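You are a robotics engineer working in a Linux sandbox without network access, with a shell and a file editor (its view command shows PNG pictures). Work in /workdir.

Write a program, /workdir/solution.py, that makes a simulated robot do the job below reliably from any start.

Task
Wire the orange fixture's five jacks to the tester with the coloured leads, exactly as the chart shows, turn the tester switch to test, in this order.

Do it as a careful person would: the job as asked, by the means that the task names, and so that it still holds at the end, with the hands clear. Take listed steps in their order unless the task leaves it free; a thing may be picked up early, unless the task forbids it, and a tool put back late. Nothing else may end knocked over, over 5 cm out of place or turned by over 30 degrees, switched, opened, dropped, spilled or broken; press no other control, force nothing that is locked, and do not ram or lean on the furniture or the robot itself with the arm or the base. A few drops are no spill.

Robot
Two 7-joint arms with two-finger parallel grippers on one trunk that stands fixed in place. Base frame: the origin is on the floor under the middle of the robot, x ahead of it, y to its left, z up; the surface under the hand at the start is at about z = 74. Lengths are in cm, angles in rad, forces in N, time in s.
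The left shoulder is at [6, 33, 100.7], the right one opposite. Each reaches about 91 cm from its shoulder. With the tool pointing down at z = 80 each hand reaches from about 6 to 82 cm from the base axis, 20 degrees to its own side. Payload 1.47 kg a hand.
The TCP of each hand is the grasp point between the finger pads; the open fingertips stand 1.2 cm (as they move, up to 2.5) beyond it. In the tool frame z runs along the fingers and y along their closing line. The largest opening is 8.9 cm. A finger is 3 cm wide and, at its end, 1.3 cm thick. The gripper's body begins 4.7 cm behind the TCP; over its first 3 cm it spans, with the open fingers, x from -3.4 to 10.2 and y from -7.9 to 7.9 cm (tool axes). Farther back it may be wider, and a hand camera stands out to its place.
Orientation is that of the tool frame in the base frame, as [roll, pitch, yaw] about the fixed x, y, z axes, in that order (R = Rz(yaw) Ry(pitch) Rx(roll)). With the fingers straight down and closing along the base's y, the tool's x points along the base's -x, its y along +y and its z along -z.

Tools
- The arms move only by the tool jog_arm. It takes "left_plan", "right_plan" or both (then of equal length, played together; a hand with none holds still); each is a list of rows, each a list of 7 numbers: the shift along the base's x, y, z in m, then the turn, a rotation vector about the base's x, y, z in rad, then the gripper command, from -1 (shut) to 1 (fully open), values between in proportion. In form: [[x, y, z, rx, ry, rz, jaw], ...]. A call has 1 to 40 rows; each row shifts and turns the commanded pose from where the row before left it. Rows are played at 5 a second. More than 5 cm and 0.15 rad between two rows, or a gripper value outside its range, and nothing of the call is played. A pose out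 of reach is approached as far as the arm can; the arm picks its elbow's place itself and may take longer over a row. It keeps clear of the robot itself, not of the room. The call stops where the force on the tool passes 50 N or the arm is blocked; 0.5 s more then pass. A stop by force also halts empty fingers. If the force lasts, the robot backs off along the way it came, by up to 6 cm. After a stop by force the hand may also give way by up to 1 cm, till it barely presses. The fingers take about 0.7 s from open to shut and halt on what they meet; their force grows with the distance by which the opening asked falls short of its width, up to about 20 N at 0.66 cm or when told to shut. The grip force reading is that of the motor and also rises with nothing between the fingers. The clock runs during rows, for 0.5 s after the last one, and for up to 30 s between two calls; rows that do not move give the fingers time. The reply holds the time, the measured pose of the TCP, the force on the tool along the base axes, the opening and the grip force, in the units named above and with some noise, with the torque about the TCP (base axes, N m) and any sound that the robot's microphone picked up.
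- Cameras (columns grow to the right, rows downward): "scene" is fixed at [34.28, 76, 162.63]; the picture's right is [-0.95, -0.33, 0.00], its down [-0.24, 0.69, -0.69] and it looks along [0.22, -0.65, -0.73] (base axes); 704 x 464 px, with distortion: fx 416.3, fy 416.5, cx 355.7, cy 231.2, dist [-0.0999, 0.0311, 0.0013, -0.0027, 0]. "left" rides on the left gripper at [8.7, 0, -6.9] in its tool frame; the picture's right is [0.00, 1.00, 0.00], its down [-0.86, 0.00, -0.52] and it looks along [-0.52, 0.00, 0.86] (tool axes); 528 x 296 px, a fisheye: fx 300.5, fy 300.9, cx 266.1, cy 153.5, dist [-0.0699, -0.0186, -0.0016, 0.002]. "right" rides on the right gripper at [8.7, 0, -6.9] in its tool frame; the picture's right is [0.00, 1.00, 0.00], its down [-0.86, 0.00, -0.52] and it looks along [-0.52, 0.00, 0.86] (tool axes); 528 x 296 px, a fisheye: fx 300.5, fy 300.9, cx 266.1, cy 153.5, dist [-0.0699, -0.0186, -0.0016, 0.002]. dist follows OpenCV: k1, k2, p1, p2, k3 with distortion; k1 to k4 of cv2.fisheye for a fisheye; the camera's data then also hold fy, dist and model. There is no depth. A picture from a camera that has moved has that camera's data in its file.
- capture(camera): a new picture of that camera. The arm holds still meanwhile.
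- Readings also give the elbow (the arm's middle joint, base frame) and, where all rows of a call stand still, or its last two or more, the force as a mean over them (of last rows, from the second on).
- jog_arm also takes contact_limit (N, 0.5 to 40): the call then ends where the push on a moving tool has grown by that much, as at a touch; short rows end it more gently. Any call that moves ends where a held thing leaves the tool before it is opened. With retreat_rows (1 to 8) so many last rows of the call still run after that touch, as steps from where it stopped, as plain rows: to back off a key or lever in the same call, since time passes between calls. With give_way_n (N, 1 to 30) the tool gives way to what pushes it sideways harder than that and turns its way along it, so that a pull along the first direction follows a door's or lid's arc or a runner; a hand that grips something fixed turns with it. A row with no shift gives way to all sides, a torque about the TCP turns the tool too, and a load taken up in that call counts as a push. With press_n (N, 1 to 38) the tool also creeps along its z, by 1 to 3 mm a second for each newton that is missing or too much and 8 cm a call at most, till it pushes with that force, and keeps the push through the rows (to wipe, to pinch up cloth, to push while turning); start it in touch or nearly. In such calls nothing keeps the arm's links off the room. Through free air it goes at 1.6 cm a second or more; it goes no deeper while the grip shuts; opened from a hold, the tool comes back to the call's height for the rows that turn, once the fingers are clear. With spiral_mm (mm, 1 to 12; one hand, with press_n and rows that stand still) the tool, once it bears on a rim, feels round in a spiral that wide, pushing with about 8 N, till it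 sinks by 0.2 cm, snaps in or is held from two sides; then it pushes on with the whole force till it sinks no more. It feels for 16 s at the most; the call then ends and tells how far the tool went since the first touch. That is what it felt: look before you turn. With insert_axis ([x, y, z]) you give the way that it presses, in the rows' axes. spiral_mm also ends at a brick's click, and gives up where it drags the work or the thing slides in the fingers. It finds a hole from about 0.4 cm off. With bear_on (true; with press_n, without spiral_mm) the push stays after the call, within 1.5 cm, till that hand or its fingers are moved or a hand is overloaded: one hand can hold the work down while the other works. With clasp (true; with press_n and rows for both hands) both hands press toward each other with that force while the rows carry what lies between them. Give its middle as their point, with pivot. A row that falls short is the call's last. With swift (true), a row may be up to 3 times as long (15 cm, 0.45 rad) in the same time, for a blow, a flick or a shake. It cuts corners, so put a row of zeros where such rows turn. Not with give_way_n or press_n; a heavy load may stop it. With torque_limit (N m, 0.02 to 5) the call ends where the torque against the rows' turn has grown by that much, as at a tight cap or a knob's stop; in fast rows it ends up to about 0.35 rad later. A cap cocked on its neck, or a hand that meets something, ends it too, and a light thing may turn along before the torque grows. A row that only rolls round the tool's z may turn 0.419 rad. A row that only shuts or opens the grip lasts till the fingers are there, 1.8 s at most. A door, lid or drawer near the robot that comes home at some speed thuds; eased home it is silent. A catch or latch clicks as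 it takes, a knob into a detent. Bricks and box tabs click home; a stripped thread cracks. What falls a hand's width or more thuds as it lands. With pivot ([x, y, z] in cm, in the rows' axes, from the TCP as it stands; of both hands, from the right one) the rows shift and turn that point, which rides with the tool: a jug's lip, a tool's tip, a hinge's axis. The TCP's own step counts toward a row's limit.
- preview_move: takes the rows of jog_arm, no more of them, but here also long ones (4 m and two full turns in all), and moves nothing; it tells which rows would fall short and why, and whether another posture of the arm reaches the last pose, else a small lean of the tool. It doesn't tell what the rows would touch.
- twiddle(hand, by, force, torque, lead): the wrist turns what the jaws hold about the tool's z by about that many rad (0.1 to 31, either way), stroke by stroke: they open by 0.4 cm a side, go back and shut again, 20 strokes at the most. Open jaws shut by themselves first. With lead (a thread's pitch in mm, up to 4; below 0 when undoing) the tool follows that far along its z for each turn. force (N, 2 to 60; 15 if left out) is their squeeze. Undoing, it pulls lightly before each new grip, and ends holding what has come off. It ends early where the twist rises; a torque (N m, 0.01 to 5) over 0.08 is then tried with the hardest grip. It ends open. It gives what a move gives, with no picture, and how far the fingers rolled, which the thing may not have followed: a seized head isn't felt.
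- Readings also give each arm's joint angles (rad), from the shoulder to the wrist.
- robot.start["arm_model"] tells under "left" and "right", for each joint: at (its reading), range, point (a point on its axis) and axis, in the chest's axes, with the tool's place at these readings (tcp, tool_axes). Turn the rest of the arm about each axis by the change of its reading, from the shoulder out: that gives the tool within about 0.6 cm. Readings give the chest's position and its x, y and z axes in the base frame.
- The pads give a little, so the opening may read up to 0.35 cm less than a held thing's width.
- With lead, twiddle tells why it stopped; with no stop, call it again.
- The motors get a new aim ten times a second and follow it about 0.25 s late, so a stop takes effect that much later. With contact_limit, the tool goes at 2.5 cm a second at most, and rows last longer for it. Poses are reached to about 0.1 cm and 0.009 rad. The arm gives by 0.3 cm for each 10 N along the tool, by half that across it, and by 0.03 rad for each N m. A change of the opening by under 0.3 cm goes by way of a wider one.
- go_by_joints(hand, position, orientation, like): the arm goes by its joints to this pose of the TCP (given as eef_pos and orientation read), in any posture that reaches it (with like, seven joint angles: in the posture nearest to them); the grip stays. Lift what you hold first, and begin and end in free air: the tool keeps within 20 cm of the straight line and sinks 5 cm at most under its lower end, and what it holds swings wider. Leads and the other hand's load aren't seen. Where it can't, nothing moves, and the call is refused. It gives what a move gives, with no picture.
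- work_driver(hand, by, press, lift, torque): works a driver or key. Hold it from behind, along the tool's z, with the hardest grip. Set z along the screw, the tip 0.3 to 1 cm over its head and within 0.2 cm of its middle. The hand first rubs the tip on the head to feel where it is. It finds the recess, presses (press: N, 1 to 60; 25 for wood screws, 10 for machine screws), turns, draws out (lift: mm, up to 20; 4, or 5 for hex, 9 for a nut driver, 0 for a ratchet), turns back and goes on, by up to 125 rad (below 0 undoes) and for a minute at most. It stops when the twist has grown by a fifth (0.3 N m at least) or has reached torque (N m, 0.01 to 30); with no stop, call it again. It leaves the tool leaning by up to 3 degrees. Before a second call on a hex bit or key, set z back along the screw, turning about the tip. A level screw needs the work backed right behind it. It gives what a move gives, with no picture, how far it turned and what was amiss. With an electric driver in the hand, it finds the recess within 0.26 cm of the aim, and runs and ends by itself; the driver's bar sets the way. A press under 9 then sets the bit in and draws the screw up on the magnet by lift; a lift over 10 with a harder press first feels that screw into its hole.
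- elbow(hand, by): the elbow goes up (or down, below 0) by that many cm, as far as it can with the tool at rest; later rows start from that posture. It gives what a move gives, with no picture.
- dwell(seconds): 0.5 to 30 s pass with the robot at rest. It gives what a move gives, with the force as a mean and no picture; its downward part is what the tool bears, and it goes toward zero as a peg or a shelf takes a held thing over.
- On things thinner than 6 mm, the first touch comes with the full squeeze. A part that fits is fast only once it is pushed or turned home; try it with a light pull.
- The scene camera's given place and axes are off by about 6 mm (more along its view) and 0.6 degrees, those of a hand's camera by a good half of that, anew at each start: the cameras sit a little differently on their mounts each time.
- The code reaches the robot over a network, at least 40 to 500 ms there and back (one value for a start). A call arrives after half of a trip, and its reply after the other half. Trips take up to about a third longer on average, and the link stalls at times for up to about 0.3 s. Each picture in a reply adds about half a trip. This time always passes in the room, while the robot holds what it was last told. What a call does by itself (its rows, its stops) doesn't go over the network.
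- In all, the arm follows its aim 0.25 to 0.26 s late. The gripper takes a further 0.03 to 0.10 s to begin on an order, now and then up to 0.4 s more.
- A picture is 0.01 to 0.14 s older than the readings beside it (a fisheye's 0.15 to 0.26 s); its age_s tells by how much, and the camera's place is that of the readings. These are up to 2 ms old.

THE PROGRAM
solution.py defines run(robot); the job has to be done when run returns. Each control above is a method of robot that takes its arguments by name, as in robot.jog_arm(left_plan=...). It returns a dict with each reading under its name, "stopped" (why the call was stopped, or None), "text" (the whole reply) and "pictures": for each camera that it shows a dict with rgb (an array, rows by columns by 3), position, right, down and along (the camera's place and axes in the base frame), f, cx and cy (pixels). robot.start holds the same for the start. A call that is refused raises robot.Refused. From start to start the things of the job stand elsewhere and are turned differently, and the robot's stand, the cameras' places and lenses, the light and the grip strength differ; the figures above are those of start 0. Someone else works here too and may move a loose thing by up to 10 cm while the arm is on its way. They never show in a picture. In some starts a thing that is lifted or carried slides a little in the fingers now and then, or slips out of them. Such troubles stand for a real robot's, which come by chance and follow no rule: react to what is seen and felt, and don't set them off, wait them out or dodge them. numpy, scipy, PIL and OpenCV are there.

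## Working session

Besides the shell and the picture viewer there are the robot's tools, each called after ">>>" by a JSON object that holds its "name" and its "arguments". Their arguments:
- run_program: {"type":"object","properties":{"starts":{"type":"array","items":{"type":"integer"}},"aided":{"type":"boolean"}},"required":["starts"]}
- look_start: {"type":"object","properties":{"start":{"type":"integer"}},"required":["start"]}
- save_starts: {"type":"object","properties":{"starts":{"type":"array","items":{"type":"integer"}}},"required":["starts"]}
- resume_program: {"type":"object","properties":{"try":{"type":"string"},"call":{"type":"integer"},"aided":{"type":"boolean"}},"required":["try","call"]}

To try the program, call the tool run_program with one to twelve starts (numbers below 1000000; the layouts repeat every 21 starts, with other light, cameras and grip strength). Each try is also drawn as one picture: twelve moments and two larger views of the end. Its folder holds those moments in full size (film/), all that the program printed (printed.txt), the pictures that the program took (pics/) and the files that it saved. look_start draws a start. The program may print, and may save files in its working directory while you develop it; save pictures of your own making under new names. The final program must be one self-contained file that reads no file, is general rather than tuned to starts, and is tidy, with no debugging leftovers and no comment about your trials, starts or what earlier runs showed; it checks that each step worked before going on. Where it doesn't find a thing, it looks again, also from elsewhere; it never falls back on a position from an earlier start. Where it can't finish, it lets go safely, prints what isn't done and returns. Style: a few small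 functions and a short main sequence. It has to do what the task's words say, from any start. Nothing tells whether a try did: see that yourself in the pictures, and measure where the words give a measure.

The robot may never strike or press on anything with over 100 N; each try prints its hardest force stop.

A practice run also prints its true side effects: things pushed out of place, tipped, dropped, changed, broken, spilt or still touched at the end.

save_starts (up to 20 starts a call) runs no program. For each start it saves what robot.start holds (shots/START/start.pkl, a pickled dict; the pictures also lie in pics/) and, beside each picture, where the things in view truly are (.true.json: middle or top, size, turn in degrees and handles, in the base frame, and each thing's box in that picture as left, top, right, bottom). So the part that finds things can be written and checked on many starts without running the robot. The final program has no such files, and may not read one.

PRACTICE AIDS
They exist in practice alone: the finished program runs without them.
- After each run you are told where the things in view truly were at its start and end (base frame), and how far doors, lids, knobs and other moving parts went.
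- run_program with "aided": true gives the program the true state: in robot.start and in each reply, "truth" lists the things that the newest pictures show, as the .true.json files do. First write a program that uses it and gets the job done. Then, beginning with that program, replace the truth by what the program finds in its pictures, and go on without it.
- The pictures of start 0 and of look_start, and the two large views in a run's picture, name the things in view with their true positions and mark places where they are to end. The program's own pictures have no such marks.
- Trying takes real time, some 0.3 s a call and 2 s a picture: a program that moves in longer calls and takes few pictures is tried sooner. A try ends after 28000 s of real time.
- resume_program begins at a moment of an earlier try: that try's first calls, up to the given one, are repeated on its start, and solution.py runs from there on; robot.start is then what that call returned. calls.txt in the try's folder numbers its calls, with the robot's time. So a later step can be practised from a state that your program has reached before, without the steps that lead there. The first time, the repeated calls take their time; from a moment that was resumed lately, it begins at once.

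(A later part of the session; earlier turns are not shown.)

View /workdir/v/g0.png

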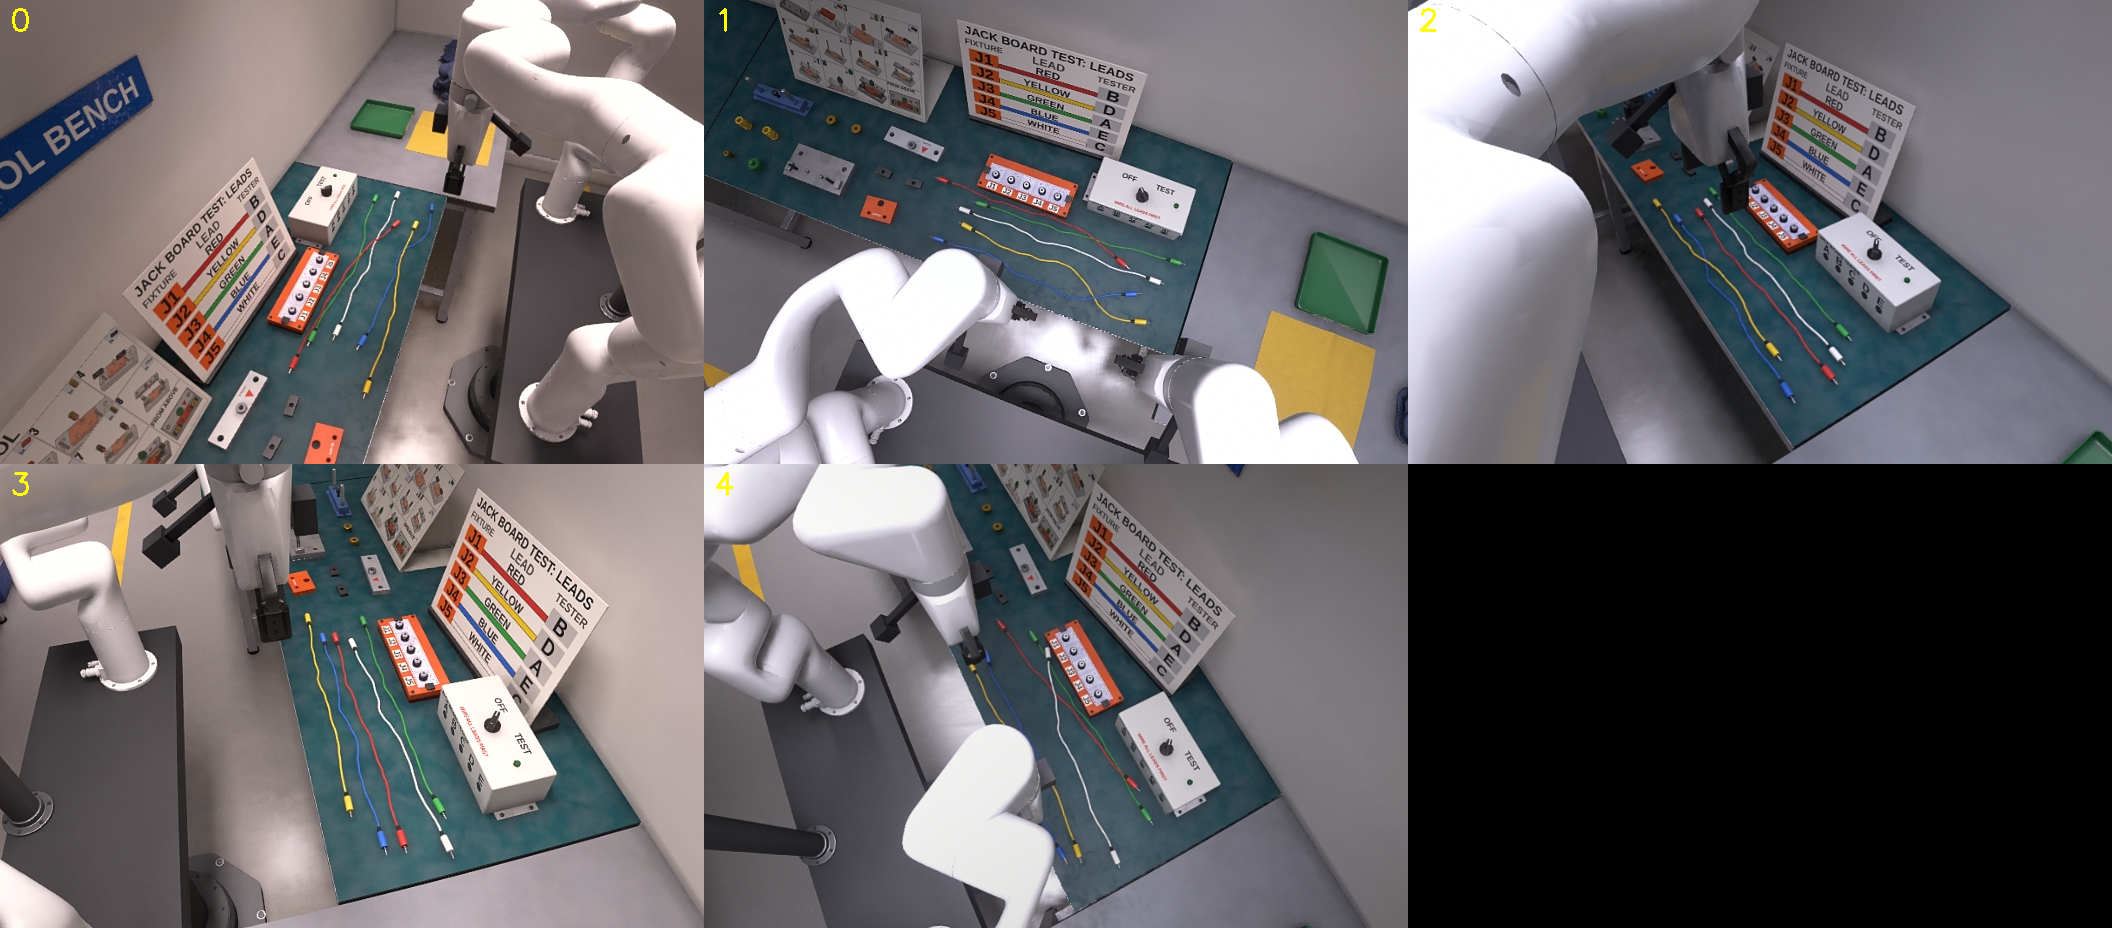

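View /workdir/v/g1.png

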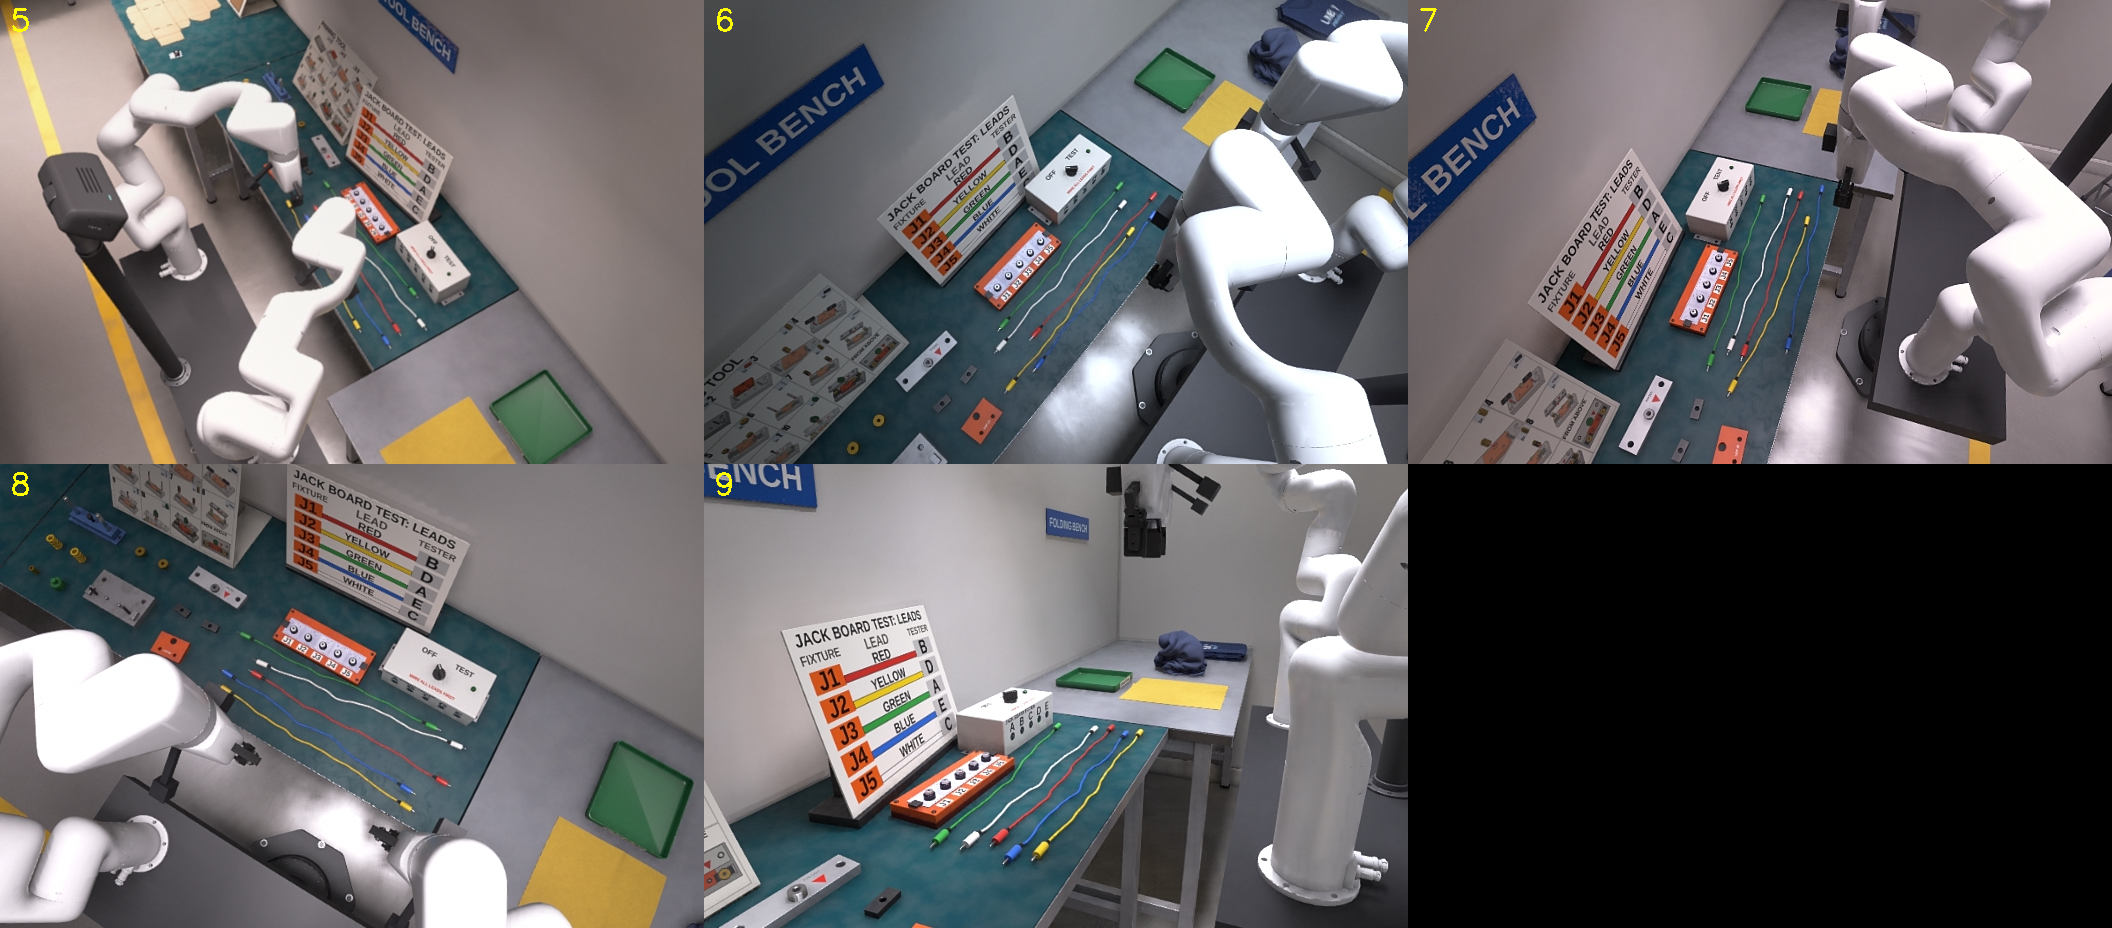

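View /workdir/v/g2.png

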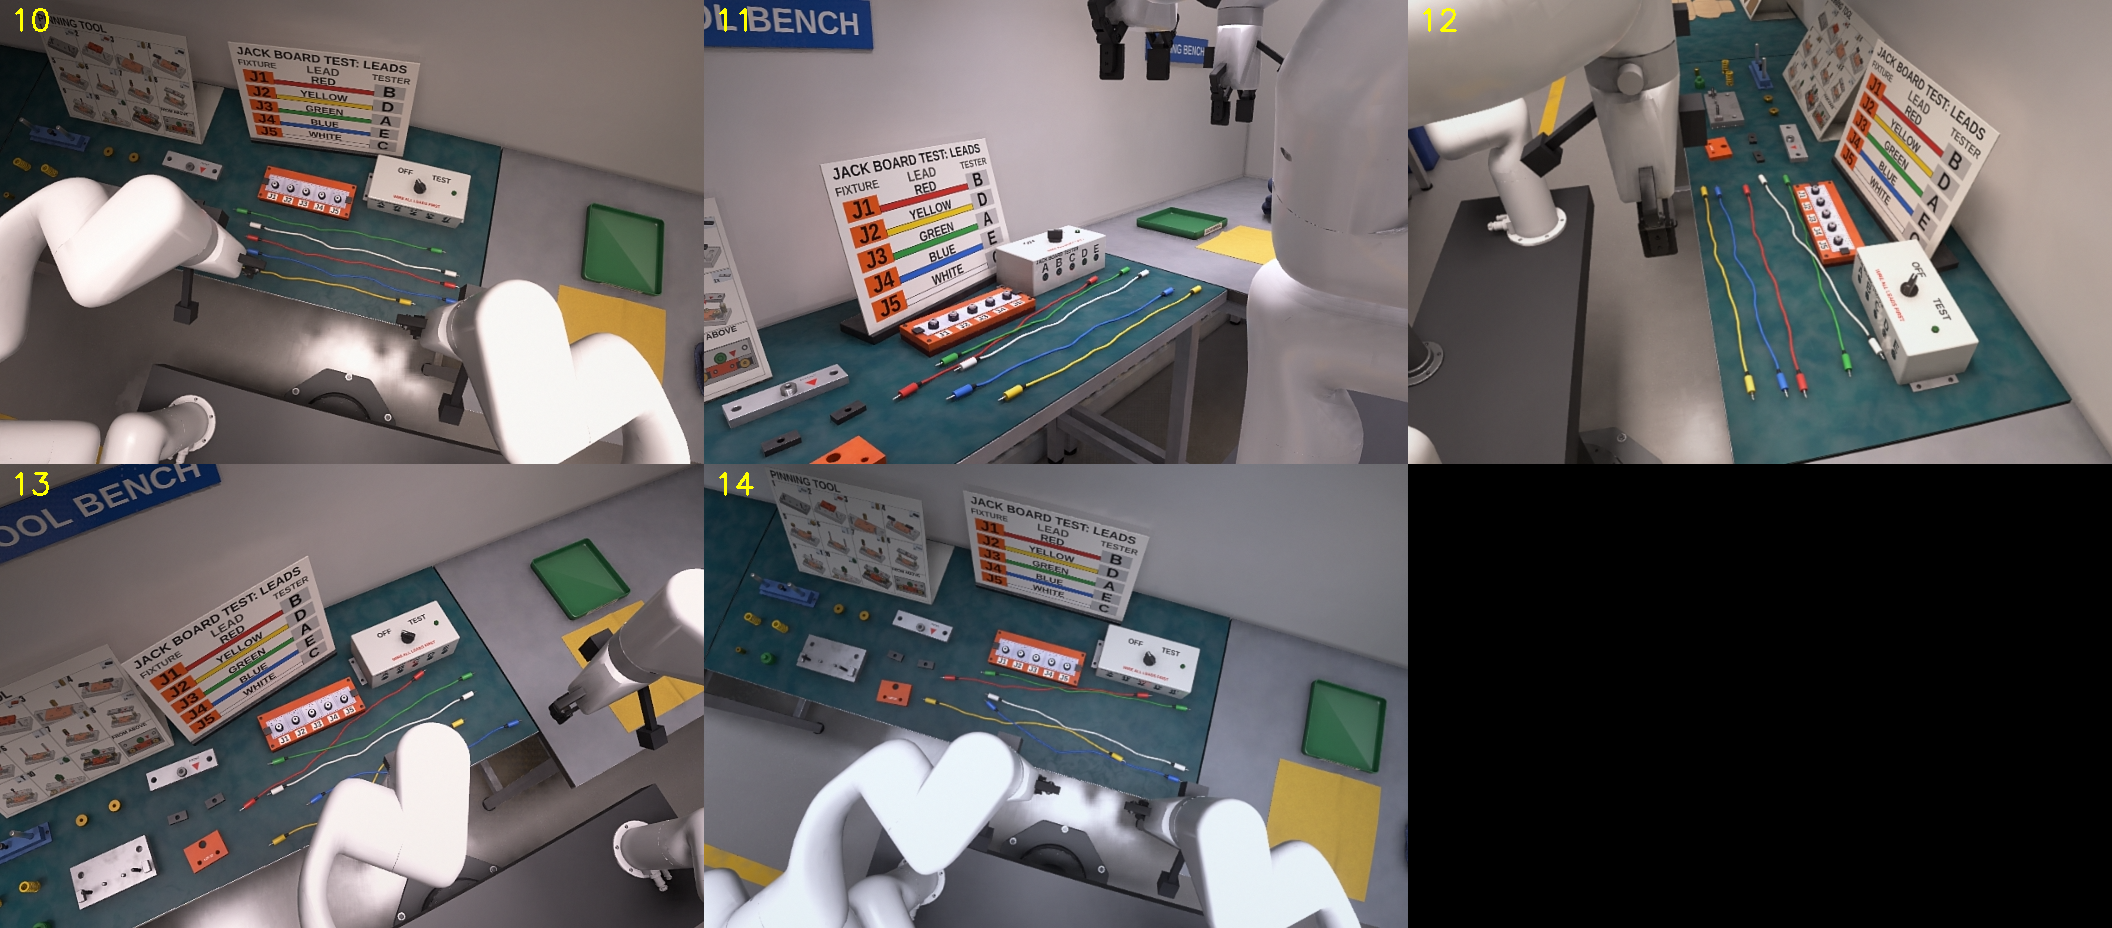

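View /workdir/v/g3.png

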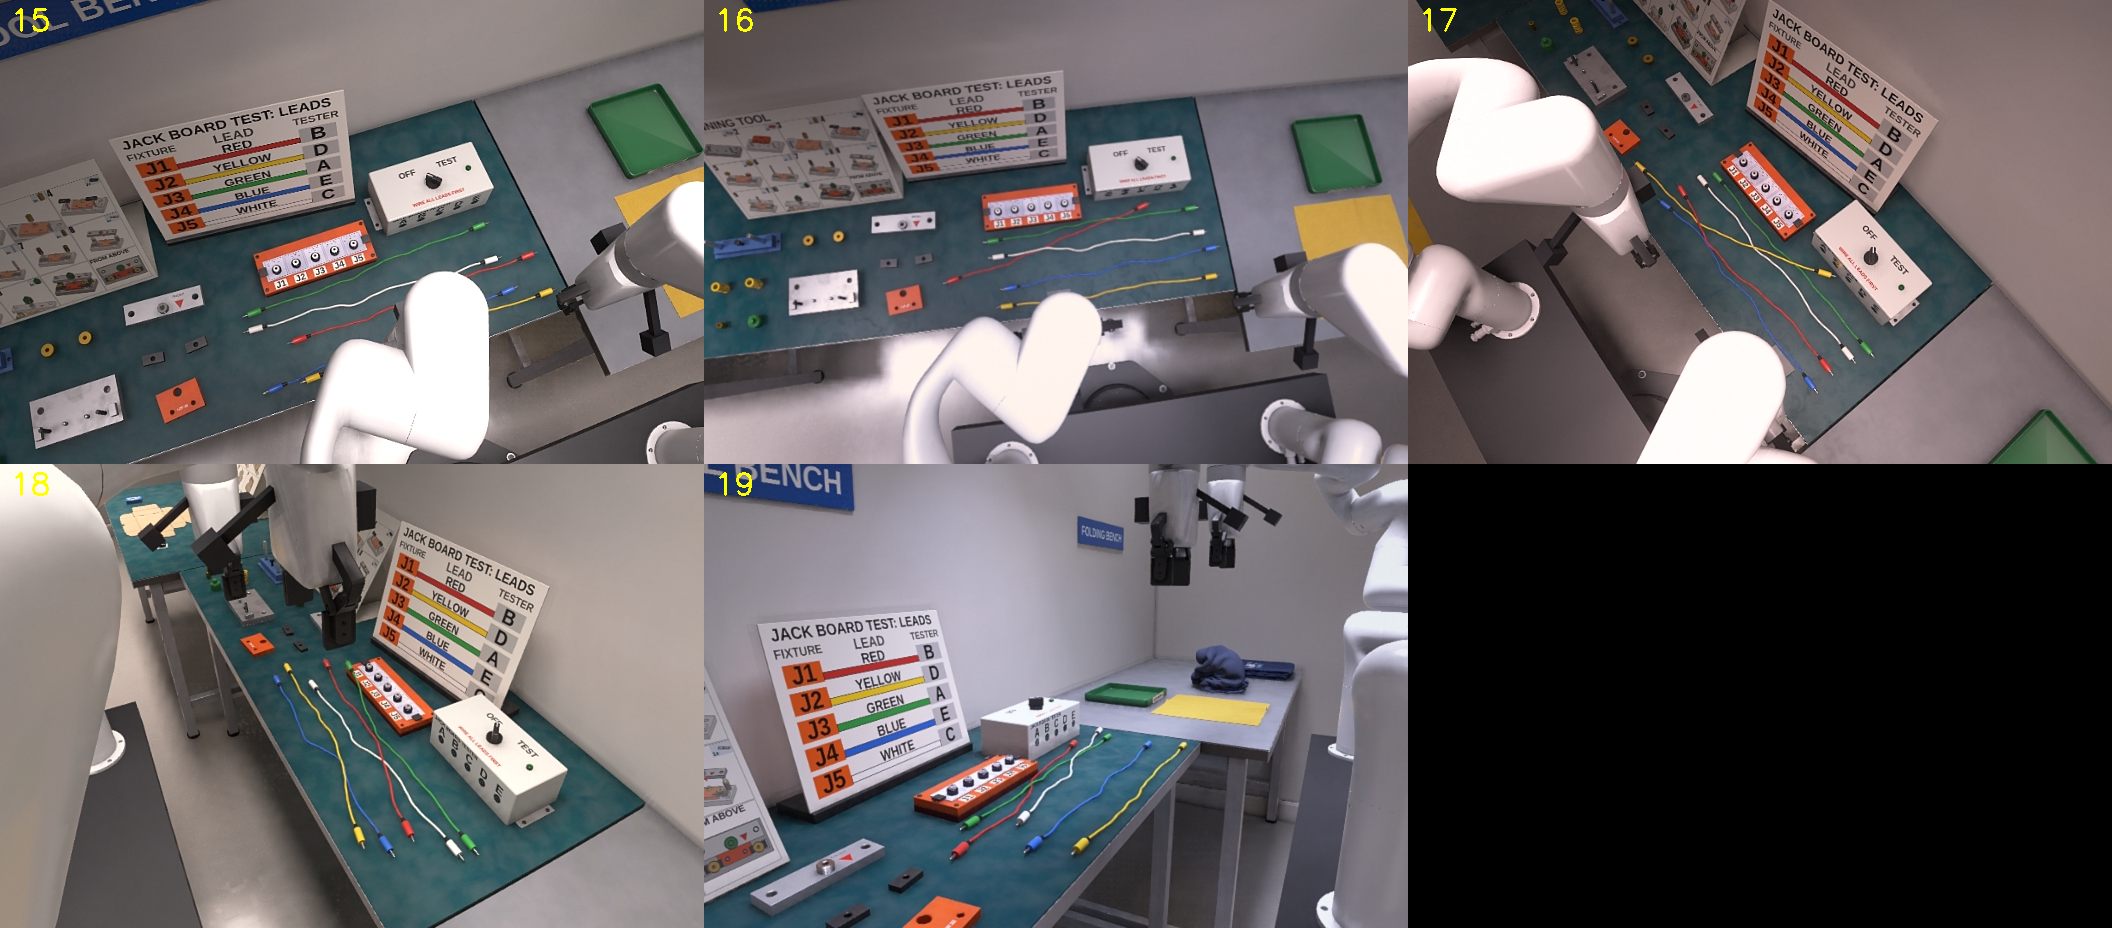

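>>> {"name": "save_starts", "arguments": {"starts": [20,21,22,25,39,42,100,1000]}}

```text
shots/20: start.pkl, pics/000_scene.true.json, pics/000_right.true.json, pics/000_left.true.json
shots/21: start.pkl, pics/000_scene.true.json, pics/000_right.true.json, pics/000_left.true.json
shots/22: start.pkl, pics/000_scene.true.json, pics/000_right.true.json, pics/000_left.true.json
shots/25: start.pkl, pics/000_scene.true.json, pics/000_right.true.json, pics/000_left.true.json
shots/39: start.pkl, pics/000_scene.true.json, pics/000_right.true.json, pics/000_left.true.json
shots/42: start.pkl, pics/000_scene.true.json, pics/000_right.true.json, pics/000_left.true.json
shots/100: start.pkl, pics/000_scene.true.json, pics/000_right.true.json, pics/000_left.true.json
shots/1000: start.pkl, pics/000_scene.true.json, pics/000_right.true.json, pics/000_left.true.json
```

```bash
cd /workdir
cat > kin.py <<'E'
import numpy as np, pickle
from scipy.spatial.transform import Rotation as Rot
S=pickle.load(open('/workdir/shots/0/start.pkl','rb'))
CH=np.array([0,0,100.7])
def fk(h,q,full=False):
    m=S['arm_model'][h]; R=np.eye(3); t=np.zeros(3); ax=[]; pt=[]
    for i in range(7):
        a=np.array(m['axis'][i]); a/=np.linalg.norm(a); p=np.array(m['point'][i])+CH
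        ax.append(R@a); pt.append(R@p+t)
        Ri=Rot.from_rotvec(a*(q[i]-m['at'][i])).as_matrix()
        t=t+R@(p-Ri@p); R=R@Ri
    P=R@(np.array(m['tcp'])+CH)+t; O=R@np.array(m['tool_axes']).T
    return (P,O,np.array(ax),np.array(pt)) if full else (P,O)
def ik(h,P,O,q0,it=200):
    m=S['arm_model'][h]; lo,hi=np.array(m['range']).T; q=np.array(q0,float)
    for _ in range(it):
        p,o,ax,pt=fk(h,q,True)
        e=np.r_[(P-p)/30,Rot.from_matrix(O@o.T).as_rotvec()]
        if np.linalg.norm(e)<1e-4: return q
        J=np.vstack([np.cross(ax,p-pt).T/30,ax.T])
        dq=J.T@np.linalg.solve(J@J.T+1e-3*np.eye(6),e)
        dq*=min(1,0.3/np.abs(dq).max())
        q=np.clip(q+dq,lo+0.03,hi-0.03)
    return None
def tool(z,x):
    z=np.array(z,float); z/=np.linalg.norm(z); x=np.array(x,float); x-=z*(x@z); x/=np.linalg.norm(x)
    return np.c_[x,np.cross(z,x),z]
if __name__=='__main__':
    np.set_printoptions(precision=2,suppress=True,linewidth=150)
    for h in ('left','right'):
        print(h,fk(h,np.zeros(7),True))
    rng=np.random.default_rng(0)
    def sols(name,h,P,O):
        print(name,h,P)
        out=[]
        for k in range(40):
            q0=np.array([rng.uniform(-1.5,1.5),rng.uniform(-.5,1),rng.uniform(-1.5,1.5),rng.uniform(.5,2.5),rng.uniform(-3,3),rng.uniform(-1.5,2.5),rng.uniform(-3,3)])
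            q=ik(h,np.array(P,float),O,q0)
            if q is not None: out.append(q)
        out.sort(key=lambda q:abs(q[2]))
        for q in out[:6]: print('   ',q,fk(h,q,True)[3][3])
    s=.707
    sols('pickL','left',[52,35,76],tool([0,s,-s],[0,s,s]))
    sols('fix','left',[68,19,80],tool([s,0,-s],[-s,0,-s]))
    sols('pickR','right',[52,-15,76],tool([0,-s,-s],[0,-s,s]))
    sols('tester','right',[64,-7,79],tool([s,0,-s],[s,0,s]))
E
python3 kin.py
```

```text
left (array([ -4.08,  33.  , 188.93]), array([[-1.,  0.,  0.],
       [-0., -1., -0.],
       [ 0., -0.,  1.]]), array([[ 0.,  0., -1.],
       [ 0.,  1.,  0.],
       [ 0.,  0., -1.],
       [ 0.,  1.,  0.],
       [-0.,  0., -1.],
       [-0.,  1.,  0.],
       [-0.,  0., -1.]]), array([[  6.  ,  33.  , 100.7 ],
       [  6.  ,  33.  , 100.7 ],
       [  6.  ,  33.  , 130.  ],
       [ 11.25,  33.  , 130.  ],
       [  3.51,  33.  , 164.26],
       [  3.51,  33.  , 164.26],
       [ -4.09,  33.  , 173.95]]))
right (array([ -4.12, -33.  , 188.93]), array([[-1., -0., -0.],
       [ 0., -1., -0.],
       [-0., -0.,  1.]]), array([[ 0.,  0.,  1.],
       [-0.,  1.,  0.],
       [-0., -0.,  1.],
       [-0.,  1.,  0.],
       [-0., -0.,  1.],
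       [-0.,  1.,  0.],
       [-0., -0.,  1.]]), array([[  6.  , -33.  , 100.7 ],
       [  6.  , -33.  , 100.7 ],
       [  6.  , -32.99, 130.  ],
       [ 11.24, -33.  , 130.  ],
       [  3.49, -33.  , 164.25],
       [  3.49, -33.  , 164.25],
       [ -4.12, -33.  , 173.95]]))
pickL left [52, 35, 76]
    [ 0.41  1.01 -0.06  1.48  2.39 -1.12 -0.7 ] [ 31.42  22.26 111.86]
    [ 0.32  0.52 -0.07  2.1  -0.9   1.    2.52] [ 24.26  27.32 123.52]
    [ 0.33  0.52 -0.08  2.1  -0.89  1.    2.51] [ 24.2   27.14 123.51]
    [-0.03  1.1   0.58  1.55  1.89 -1.43 -0.43] [ 34.17  30.83 110.08]
    [-0.36  0.65  0.69  2.06 -1.22  1.32  2.68] [ 26.88  37.25 121.49]
    [ 0.78  1.15 -0.7   1.43  3.02 -0.99 -1.15] [ 28.61  15.49 108.97]
fix left [68, 19, 80]
    [ 0.46  0.66 -0.08  2.08  0.65 -0.41  2.85] [ 25.93  23.62 120.72]
    [ 0.06  0.59  0.12  1.87 -2.12  0.19 -0.95] [ 26.58  31.06 122.12]
    [ 0.53  0.66 -0.18  2.11  0.52 -0.39  3.01] [ 25.45  22.71 120.75]
    [ 0.53  0.66 -0.19  2.11  0.51 -0.39  3.02] [ 25.42  22.65 120.75]
    [ 0.53  0.66 -0.19  2.11  0.51 -0.39  3.02] [ 25.42  22.65 120.75]
    [ 0.53  0.66 -0.19  2.11  0.51 -0.39  3.02] [ 25.42  22.65 120.75]
pickR right [52, -15, 76]
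    [ 0.84  0.76 -0.25  1.69 -0.48  1.24  2.47] [ 22.9  -16.13 118.47]
    [ 0.34  0.79  0.38  1.66 -0.85  1.45  2.69] [ 28.23 -23.15 117.88]
    [ 0.23  0.83  0.53  1.65 -0.94  1.51  2.73] [ 29.48 -24.9  117.11]
    [ 0.22  0.83  0.53  1.65 -0.94  1.52  2.73] [ 29.54 -24.98 117.06]
    [ 1.11  0.84 -0.58  1.71 -0.22  1.17  2.3 ] [ 19.56 -12.06 116.95]
    [ 0.08  0.91  0.73  1.63 -1.07  1.62  2.79] [ 31.21 -27.38 115.5 ]
tester right [64, -7, 79]
    [ 0.4   0.6   0.03  1.89 -1.85  0.32  2.16] [ 25.14 -24.75 121.96]
    [ 0.56  0.61 -0.16  1.88 -1.82  0.24  2.21] [ 24.18 -22.51 121.81]
    [ 0.63  0.62 -0.25  1.87 -1.81  0.2   2.23] [ 23.77 -21.56 121.66]
    [ 0.93  0.78 -0.28  1.88  1.31 -0.35 -0.6 ] [ 21.55 -14.4  117.97]
    [ 0.18  0.62  0.29  1.91 -1.89  0.43  2.1 ] [ 26.41 -27.76 121.73]
    [ 0.94  0.78 -0.29  1.89  1.3  -0.34 -0.59] [ 21.45 -14.29 117.95]
```

```bash
cd /workdir; cat > base.py <<'E'
import numpy as np, cv2, pickle
from scipy.spatial.transform import Rotation as Rot
np.set_printoptions(precision=2,suppress=True,linewidth=160)
def tool(z,x):
    z=np.array(z,float); z/=np.linalg.norm(z); x=np.array(x,float); x-=z*(x@z); x/=np.linalg.norm(x)
    return np.c_[x,np.cross(z,x),z]
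class B:
    def __init__(s,robot):
        s.r=robot; s.last=robot.start; s.jaw={'left':1,'right':1}; s.log=[]
    def pose(s,h):
        return np.array(s.last[h+'_eef_pos']),Rot.from_euler('xyz',s.last[h+'_orientation']).as_matrix()
    def show(s,h,tag=''):
        l=s.last
        print(tag,h,'t',l['time'],l[h+'_eef_pos'],l[h+'_orientation'],'F',l[h+'_wrist_force'],'w',l[h+'_width'],l[h+'_grip_force'],'q',l[h+'_joint angles'],'stop',l['stopped'])
    def move(s,h,P=None,R=None,jaw=None,step=3.0,turn=0.12,**kw):
        p,r=s.pose(h); P=p if P is None else np.array(P,float); R=r if R is None else R
        if jaw is not None: s.jaw[h]=jaw
        d=(P-p); w=Rot.from_matrix(R@r.T).as_rotvec()
        n=int(min(40,max(1,np.ceil(np.linalg.norm(d)/step),np.ceil(np.linalg.norm(w)/turn))))
        rows=[[*map(float,d/100/n),*map(float,w/n),s.jaw[h]]]*n
        s.last=s.r.jog_arm(**{h+'_plan':rows},**kw); s.show(h,'move'); return s.last
    def joints(s,h,P,R,like=None):
        kw={} if like is None else {'like':[float(v) for v in like]}
        s.last=s.r.go_by_joints(hand=h,position=[float(v) for v in P],orientation=[float(v) for v in Rot.from_matrix(R).as_euler('xyz')],**kw); s.show(h,'joints'); return s.last
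    def cap(s,c,tag=''):
        r=s.r.capture(camera=c); s.log.append((tag,c,r)); pickle.dump(s.log,open('log.pkl','wb')); return r
E
cat > e1.py <<'E'
def run(robot):
    b=B(robot)
    print([k for k in dir(robot) if not k.startswith('_')])
    D=tool([0,0,-1],[-1,0,0])
    r=b.move('left',[45,30,105]); print(r['text']); print(r.keys(), r['pictures'].keys())
    r=b.cap('left','a'); print(r['text']); print(r.keys())
    s=.707
    # camera outward, looking straight down
    t=np.radians(31)
    r=b.joints('left',[62,19,92],tool([np.sin(t),0,-np.cos(t)],[1,0,0]),[0.2,0.3,0,1.8,0,0.9,0]); print(r['text'])
    b.cap('left','fix_top')
    b.move('left',[66,19,84]); b.cap('left','fix_top2')
    b.move('left',[56,19,100])
    b.joints('left',[55.6,29.7,84],tool([0,np.sin(t),-np.cos(t)],[0,1,0]),[0.32,0.52,-0.07,2.1,-0.9,1.,-0.9]); b.cap('left','plug')
    b.move('left',[55.6,29.7,79]); b.cap('left','plug2')
    b.move('left',[45,25,95],jaw=-0.6)
    b.move('right',[45,-7,100]); b.cap('right','r1')
    t=np.radians(25)
    b.move('right',[60,-7,86],tool([np.sin(t),0,-np.cos(t)],[-1,0,0])); b.cap('right','r2')
    b.move('right',[45,-7,100],D)
    b.move('right',[45,5,98],tool([0,np.sin(1.0),-np.cos(1.0)],[0,-1,0]));b.cap('right','r3'); b.cap('scene','s')
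E
cat base.py e1.py > solution.py
```

```text
(no output)
```

>>> {"name": "run_program", "arguments": {"starts": [0], "aided": true}}

```text
start 0: the program ran to its end; ended at 34 s after 20 calls; force stops 0; side effects: none; picture: runs/003_start0/film.png
truly, at the start (base frame, cm): red test lead middle [59.2, 15.1, 74.4]; red plug middle [61.8, 40.7, 74.6], turned 0.0 degrees; red plug middle [52.1, -9.7, 74.6], turned 158.0 degrees; yellow test lead middle [45.5, 14.7, 74.3]; yellow plug middle [44.3, 40.5, 74.6], turned -178.0 degrees; yellow plug middle [46.6, -11.1, 74.6], turned -5.0 degrees; green test lead middle [59.7, 7.4, 74.2]; green plug middle [60.6, 33.1, 74.6], turned -1.0 degrees; green plug middle [61.4, -18.2, 74.6], turned -179.0 degrees; blue test lead middle [46.3, 4.8, 74.2]; blue plug middle [49.0, 30.2, 74.6], turned -10.0 degrees; blue plug middle [43.6, -20.1, 74.6], turned -171.0 degrees; white test lead middle [55.4, 3.8, 74.2]; white plug middle [55.6, 29.7, 74.6], turned -1.0 degrees; white plug middle [55.3, -22.1, 74.6], turned -1.0 degrees; tester switch middle [72.8, -7.0, 83.7], turned to 0.0 degrees (shut 0.0, open 90.0)
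truly, at the end (base frame, cm): red test lead middle [59.2, 15.1, 74.4]; red plug middle [61.8, 40.7, 74.6], turned 0.0 degrees; yellow test lead middle [45.5, 14.7, 74.3]; yellow plug middle [44.3, 40.5, 74.6], turned -178.0 degrees; green test lead middle [59.7, 7.4, 74.2]; green plug middle [60.6, 33.1, 74.6], turned -1.0 degrees; green plug middle [61.4, -18.2, 74.6], turned -179.0 degrees; blue test lead middle [46.3, 4.8, 74.2]; blue plug middle [49.0, 30.2, 74.6], turned -10.0 degrees; blue plug middle [43.6, -20.1, 74.6], turned -171.0 degrees; white test lead middle [55.4, 3.8, 74.2]; white plug middle [55.6, 29.7, 74.6], turned -1.0 degrees; tester switch middle [72.8, -7.0, 83.7], turned to 0.0 degrees (shut 0.0, open 90.0); strap clamp middle [58.1, 49.5, 74.4], turned -85.0 degrees; nest block middle [48.3, 55.0, 74.6], turned -84.0 degrees; wiring chart middle [80.5, 30.9, 89.4], turned -93.0 degrees
truly, parts that move: tester switch turns from 0 (shut) to 90 (open) degrees: 0 at the start, 0 to 0 on the way, 0 at the end
t_grip_force', 'right_joint angles', 'right_elbow', "left joints allow a turn about the tool's z of", 'chest position', 'chest axes', 'truth', 'pictures']) dict_keys([])
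taken
dict_keys(['stopped', 'text', 'taken', 'truth', 'pictures'])
joints left t 7.6 [61.98, 19.08, 92.04] [-3.14, -0.539, -0.002] F [0.6, 1.3, -1.0] w 8.86 0.0 q [0.363, 0.15, -0.122, 2.213, -0.407, 0.274, 0.609] stop None
time: 7.6
left_eef_pos: [61.98, 19.08, 92.04]
left_orientation: [-3.14, -0.539, -0.002]
left_wrist_force: [0.6, 1.3, -1.0]
left_torque: [-0.03, -0.01, -0.01]
left_width: 8.86
left_grip_force: 0.0
left_joint angles: [0.363, 0.15, -0.122, 2.213, -0.407, 0.274, 0.609]
left_elbow: [15.38, 30.37, 128.78]
right_eef_pos: [37.64, -10.71, 110.06]
right_orientation: [-3.142, 0.0, -3.141]
right_wrist_force: [0.6, -0.7, 0.1]
right_torque: [-0.01, 0.01, -0.01]
right_width: 8.85
right_grip_force: 0.1
right_joint angles: [0.944, -0.316, -0.272, 1.965, -0.084, 1.482, -2.449]
right_elbow: [4.47, -37.21, 129.95]
chest position: [0.0, 0.0, 100.7]
chest axes: [[1.0, 0.0, 0.0], [0.0, 1.0, 0.0], [0.0, 0.0, 1.0]]
move left t 9.4 [65.93, 18.89, 84.03] [-3.14, -0.539, -0.003] F [-0.4, -1.1, 0.6] w 8.86 0.0 q [0.37, 0.426, -0.169, 2.091, -0.452, 0.113, 0.668] stop None
move left t 12.2 [56.16, 18.8, 100.02] [-3.14, -0.541, -0.005] F [-0.1, -0.2, 0.0] w 8.86 0.0 q [0.407, -0.154, -0.098, 2.311, -0.365, 0.49, 0.581] stop None
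joints left t 16.4 [55.61, 29.64, 84.07] [3.14, -0.543, 1.569] F [0.0, 0.6, 0.4] w 8.86 0.1 q [-1.696, -1.515, 1.534, 1.939, 1.019, 1.332, 1.129] stop None
move left t 18.8 [55.44, 29.64, 78.99] [3.14, -0.543, 1.569] F [-1.3, 0.3, 0.5] w 8.86 0.1 q [-1.691, -1.573, 1.625, 1.953, 1.1, 1.272, 1.152] stop None
move left t 21.6 [45.4, 25.28, 94.69] [3.14, -0.539, 1.574] F [0.8, 0.7, 0.3] w 1.76 0.1 q [-1.367, -1.456, 1.264, 2.135, 0.813, 1.538, 1.129] stop None
move right t 23.4 [44.99, -7.03, 100.16] [-3.14, -0.001, -3.141] F [0.4, 0.4, 1.2] w 8.85 0.0 q [0.918, -0.024, -0.326, 1.967, -0.009, 1.199, -2.548] stop None
move right t 26.2 [59.9, -6.9, 85.87] [3.14, 0.433, 3.14] F [-0.5, 1.3, 0.1] w 8.85 0.0 q [0.883, 0.389, -0.419, 2.056, -0.162, 0.353, -2.475] stop None
move right t 28.8 [45.19, -7.15, 99.99] [-3.14, 0.007, -3.14] F [-0.1, -0.4, -0.9] w 8.85 0.1 q [0.894, -0.024, -0.305, 1.974, -0.014, 1.187, -2.55] stop None
move right t 32.7 [45.02, 3.56, 98.4] [2.995, 0.885, -1.875] F [-0.2, -0.3, -0.2] w 8.85 0.1 q [2.347, -1.864, -1.248, 2.267, -1.567, 1.11, -3.061] stop None
```

```bash
cd /workdir; ls runs/003_start0 runs/003_start0/pics; cat runs/003_start0/calls.txt | cut -c1-200 | head -8; head -c 2500 runs/003_start0/printed.txt
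cat > mont.py <<'E'
import sys,cv2,numpy as np
# mont.py out scale cols files...
out,sc,cols=sys.argv[1],float(sys.argv[2]),int(sys.argv[3])
ims=[]
for f in sys.argv[4:]:
    im=cv2.imread(f); im=cv2.resize(im,(int(528*sc),int(296*sc)),interpolation=cv2.INTER_CUBIC if sc>1 else cv2.INTER_AREA)
    cv2.putText(im,f.split('/')[-1][:-4],(4,14),0,0.5,(0,255,255),1); ims.append(im)
while len(ims)%cols: ims.append(np.zeros_like(ims[0]))
cv2.imwrite(out,np.vstack([np.hstack(ims[i:i+cols]) for i in range(0,len(ims),cols)]))
E
python3 mont.py v/m.png 1.8 2 $(ls runs/003_start0/pics/*.png | grep -v 000_)
```

```text
runs/003_start0:
calls.txt
film
film.png
log.pkl
pics
printed.txt
solution.py

runs/003_start0/pics:
000_left.json
000_left.png
000_right.json
000_right.png
000_scene.json
000_scene.png
002_left.json
002_left.png
005_left.json
005_left.png
007_left.json
007_left.png
011_left.json
011_left.png
013_left.json
013_left.png
017_right.json
017_right.png
019_right.json
019_right.png
023_right.json
023_right.png
024_scene.json
024_scene.png
1 2.3 s jog_arm
2 2.6 s capture
3 7.6 s go_by_joints
4 7.9 s capture
5 9.4 s jog_arm
6 9.7 s capture
7 12.2 s jog_arm
8 16.4 s go_by_joints
['Refused', 'start']
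move left t 2.3 [44.99, 30.22, 104.82] [-3.14, -0.001, 3.141] F [0.7, -0.7, 0.0] w 8.86 0.1 q [1.025, -0.45, -0.778, 2.1, -0.314, 1.384, -2.784] stop None
time: 2.3
left_eef_pos: [44.99, 30.22, 104.82]
left_orientation: [-3.14, -0.001, 3.141]
left_wrist_force: [0.7, -0.7, 0.0]
left_torque: [-0.01, 0.02, -0.04]
left_width: 8.86
left_grip_force: 0.1
left_joint angles: [1.025, -0.45, -0.778, 2.1, -0.314, 1.384, -2.784]
left_elbow: [4.45, 42.83, 128.42]
right_eef_pos: [37.65, -10.72, 110.06]
right_orientation: [-3.142, 0.0, -3.141]
right_wrist_force: [0.4, -0.1, -0.5]
right_torque: [0.03, 0.01, -0.01]
right_width: 8.85
right_grip_force: 0.1
right_joint angles: [0.944, -0.316, -0.272, 1.965, -0.084, 1.482, -2.449]
right_elbow: [4.47, -37.21, 129.95]
left joints allow a turn about the tool's z of: [1.047, -6.109]
chest position: [0.0, 0.0, 100.7]
chest axes: [[1.0, 0.0, 0.0], [0.0, 1.0, 0.0], [0.0, 0.0, 1.0]]
dict_keys(['stopped', 'text', 'time', 'left_eef_pos', 'left_orientation', 'left_wrist_force', 'left_torque', 'left_width', 'left_grip_force', 'left_joint angles', 'left_elbow', 'right_eef_pos', 'right_orientation', 'right_wrist_force', 'right_torque', 'right_width', 'right_grip_force', 'right_joint angles', 'right_elbow', "left joints allow a turn about the tool's z of", 'chest position', 'chest axes', 'truth', 'pictures']) dict_keys([])
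taken
dict_keys(['stopped', 'text', 'taken', 'truth', 'pictures'])
joints left t 7.6 [61.98, 19.08, 92.04] [-3.14, -0.539, -0.002] F [0.6, 1.3, -1.0] w 8.86 0.0 q [0.363, 0.15, -0.122, 2.213, -0.407, 0.274, 0.609] stop None
time: 7.6
left_eef_pos: [61.98, 19.08, 92.04]
left_orientation: [-3.14, -0.539, -0.002]
left_wrist_force: [0.6, 1.3, -1.0]
left_torque: [-0.03, -0.01, -0.01]
left_width: 8.86
left_grip_force: 0.0
left_joint angles: [0.363, 0.15, -0.122, 2.213, -0.407, 0.274, 0.609]
left_elbow: [15.38, 30.37, 128.78]
right_eef_pos: [37.64, -10.71, 110.06]
right_orientation: [-3.142, 0.0, -3.141]
right_wrist_force: [0.6, -0.7, 0.1]
right_torque: [-0.01, 0.01, -0.01]
right_width: 8.85
right_grip_force: 0.1
right_joint angles: [0.944, -0.316, -0.272, 1.965, -0.084, 1.482, -2.449]
right_elbow: [4.47, -37.21, 129.95]
chest position: [0.0, 0.0, 100.7]
chest axes: [[1.0, 0.0, 0.0], [0.0, 1.0, 0.0], [0.0, 0.0, 1.0]]
move left t 9.4 [65.93, 18.89, 84.03] [-3.14, -0.539, -0.003] F [-0.4, -1.1, 0.6] w 8.86 0.0 q [0.37, 0.426, -0.169, 2.091, -0.452, 0.113, 0.668] stop None
move left t 12.2 [56.16, 18.8, 100.02] [
```

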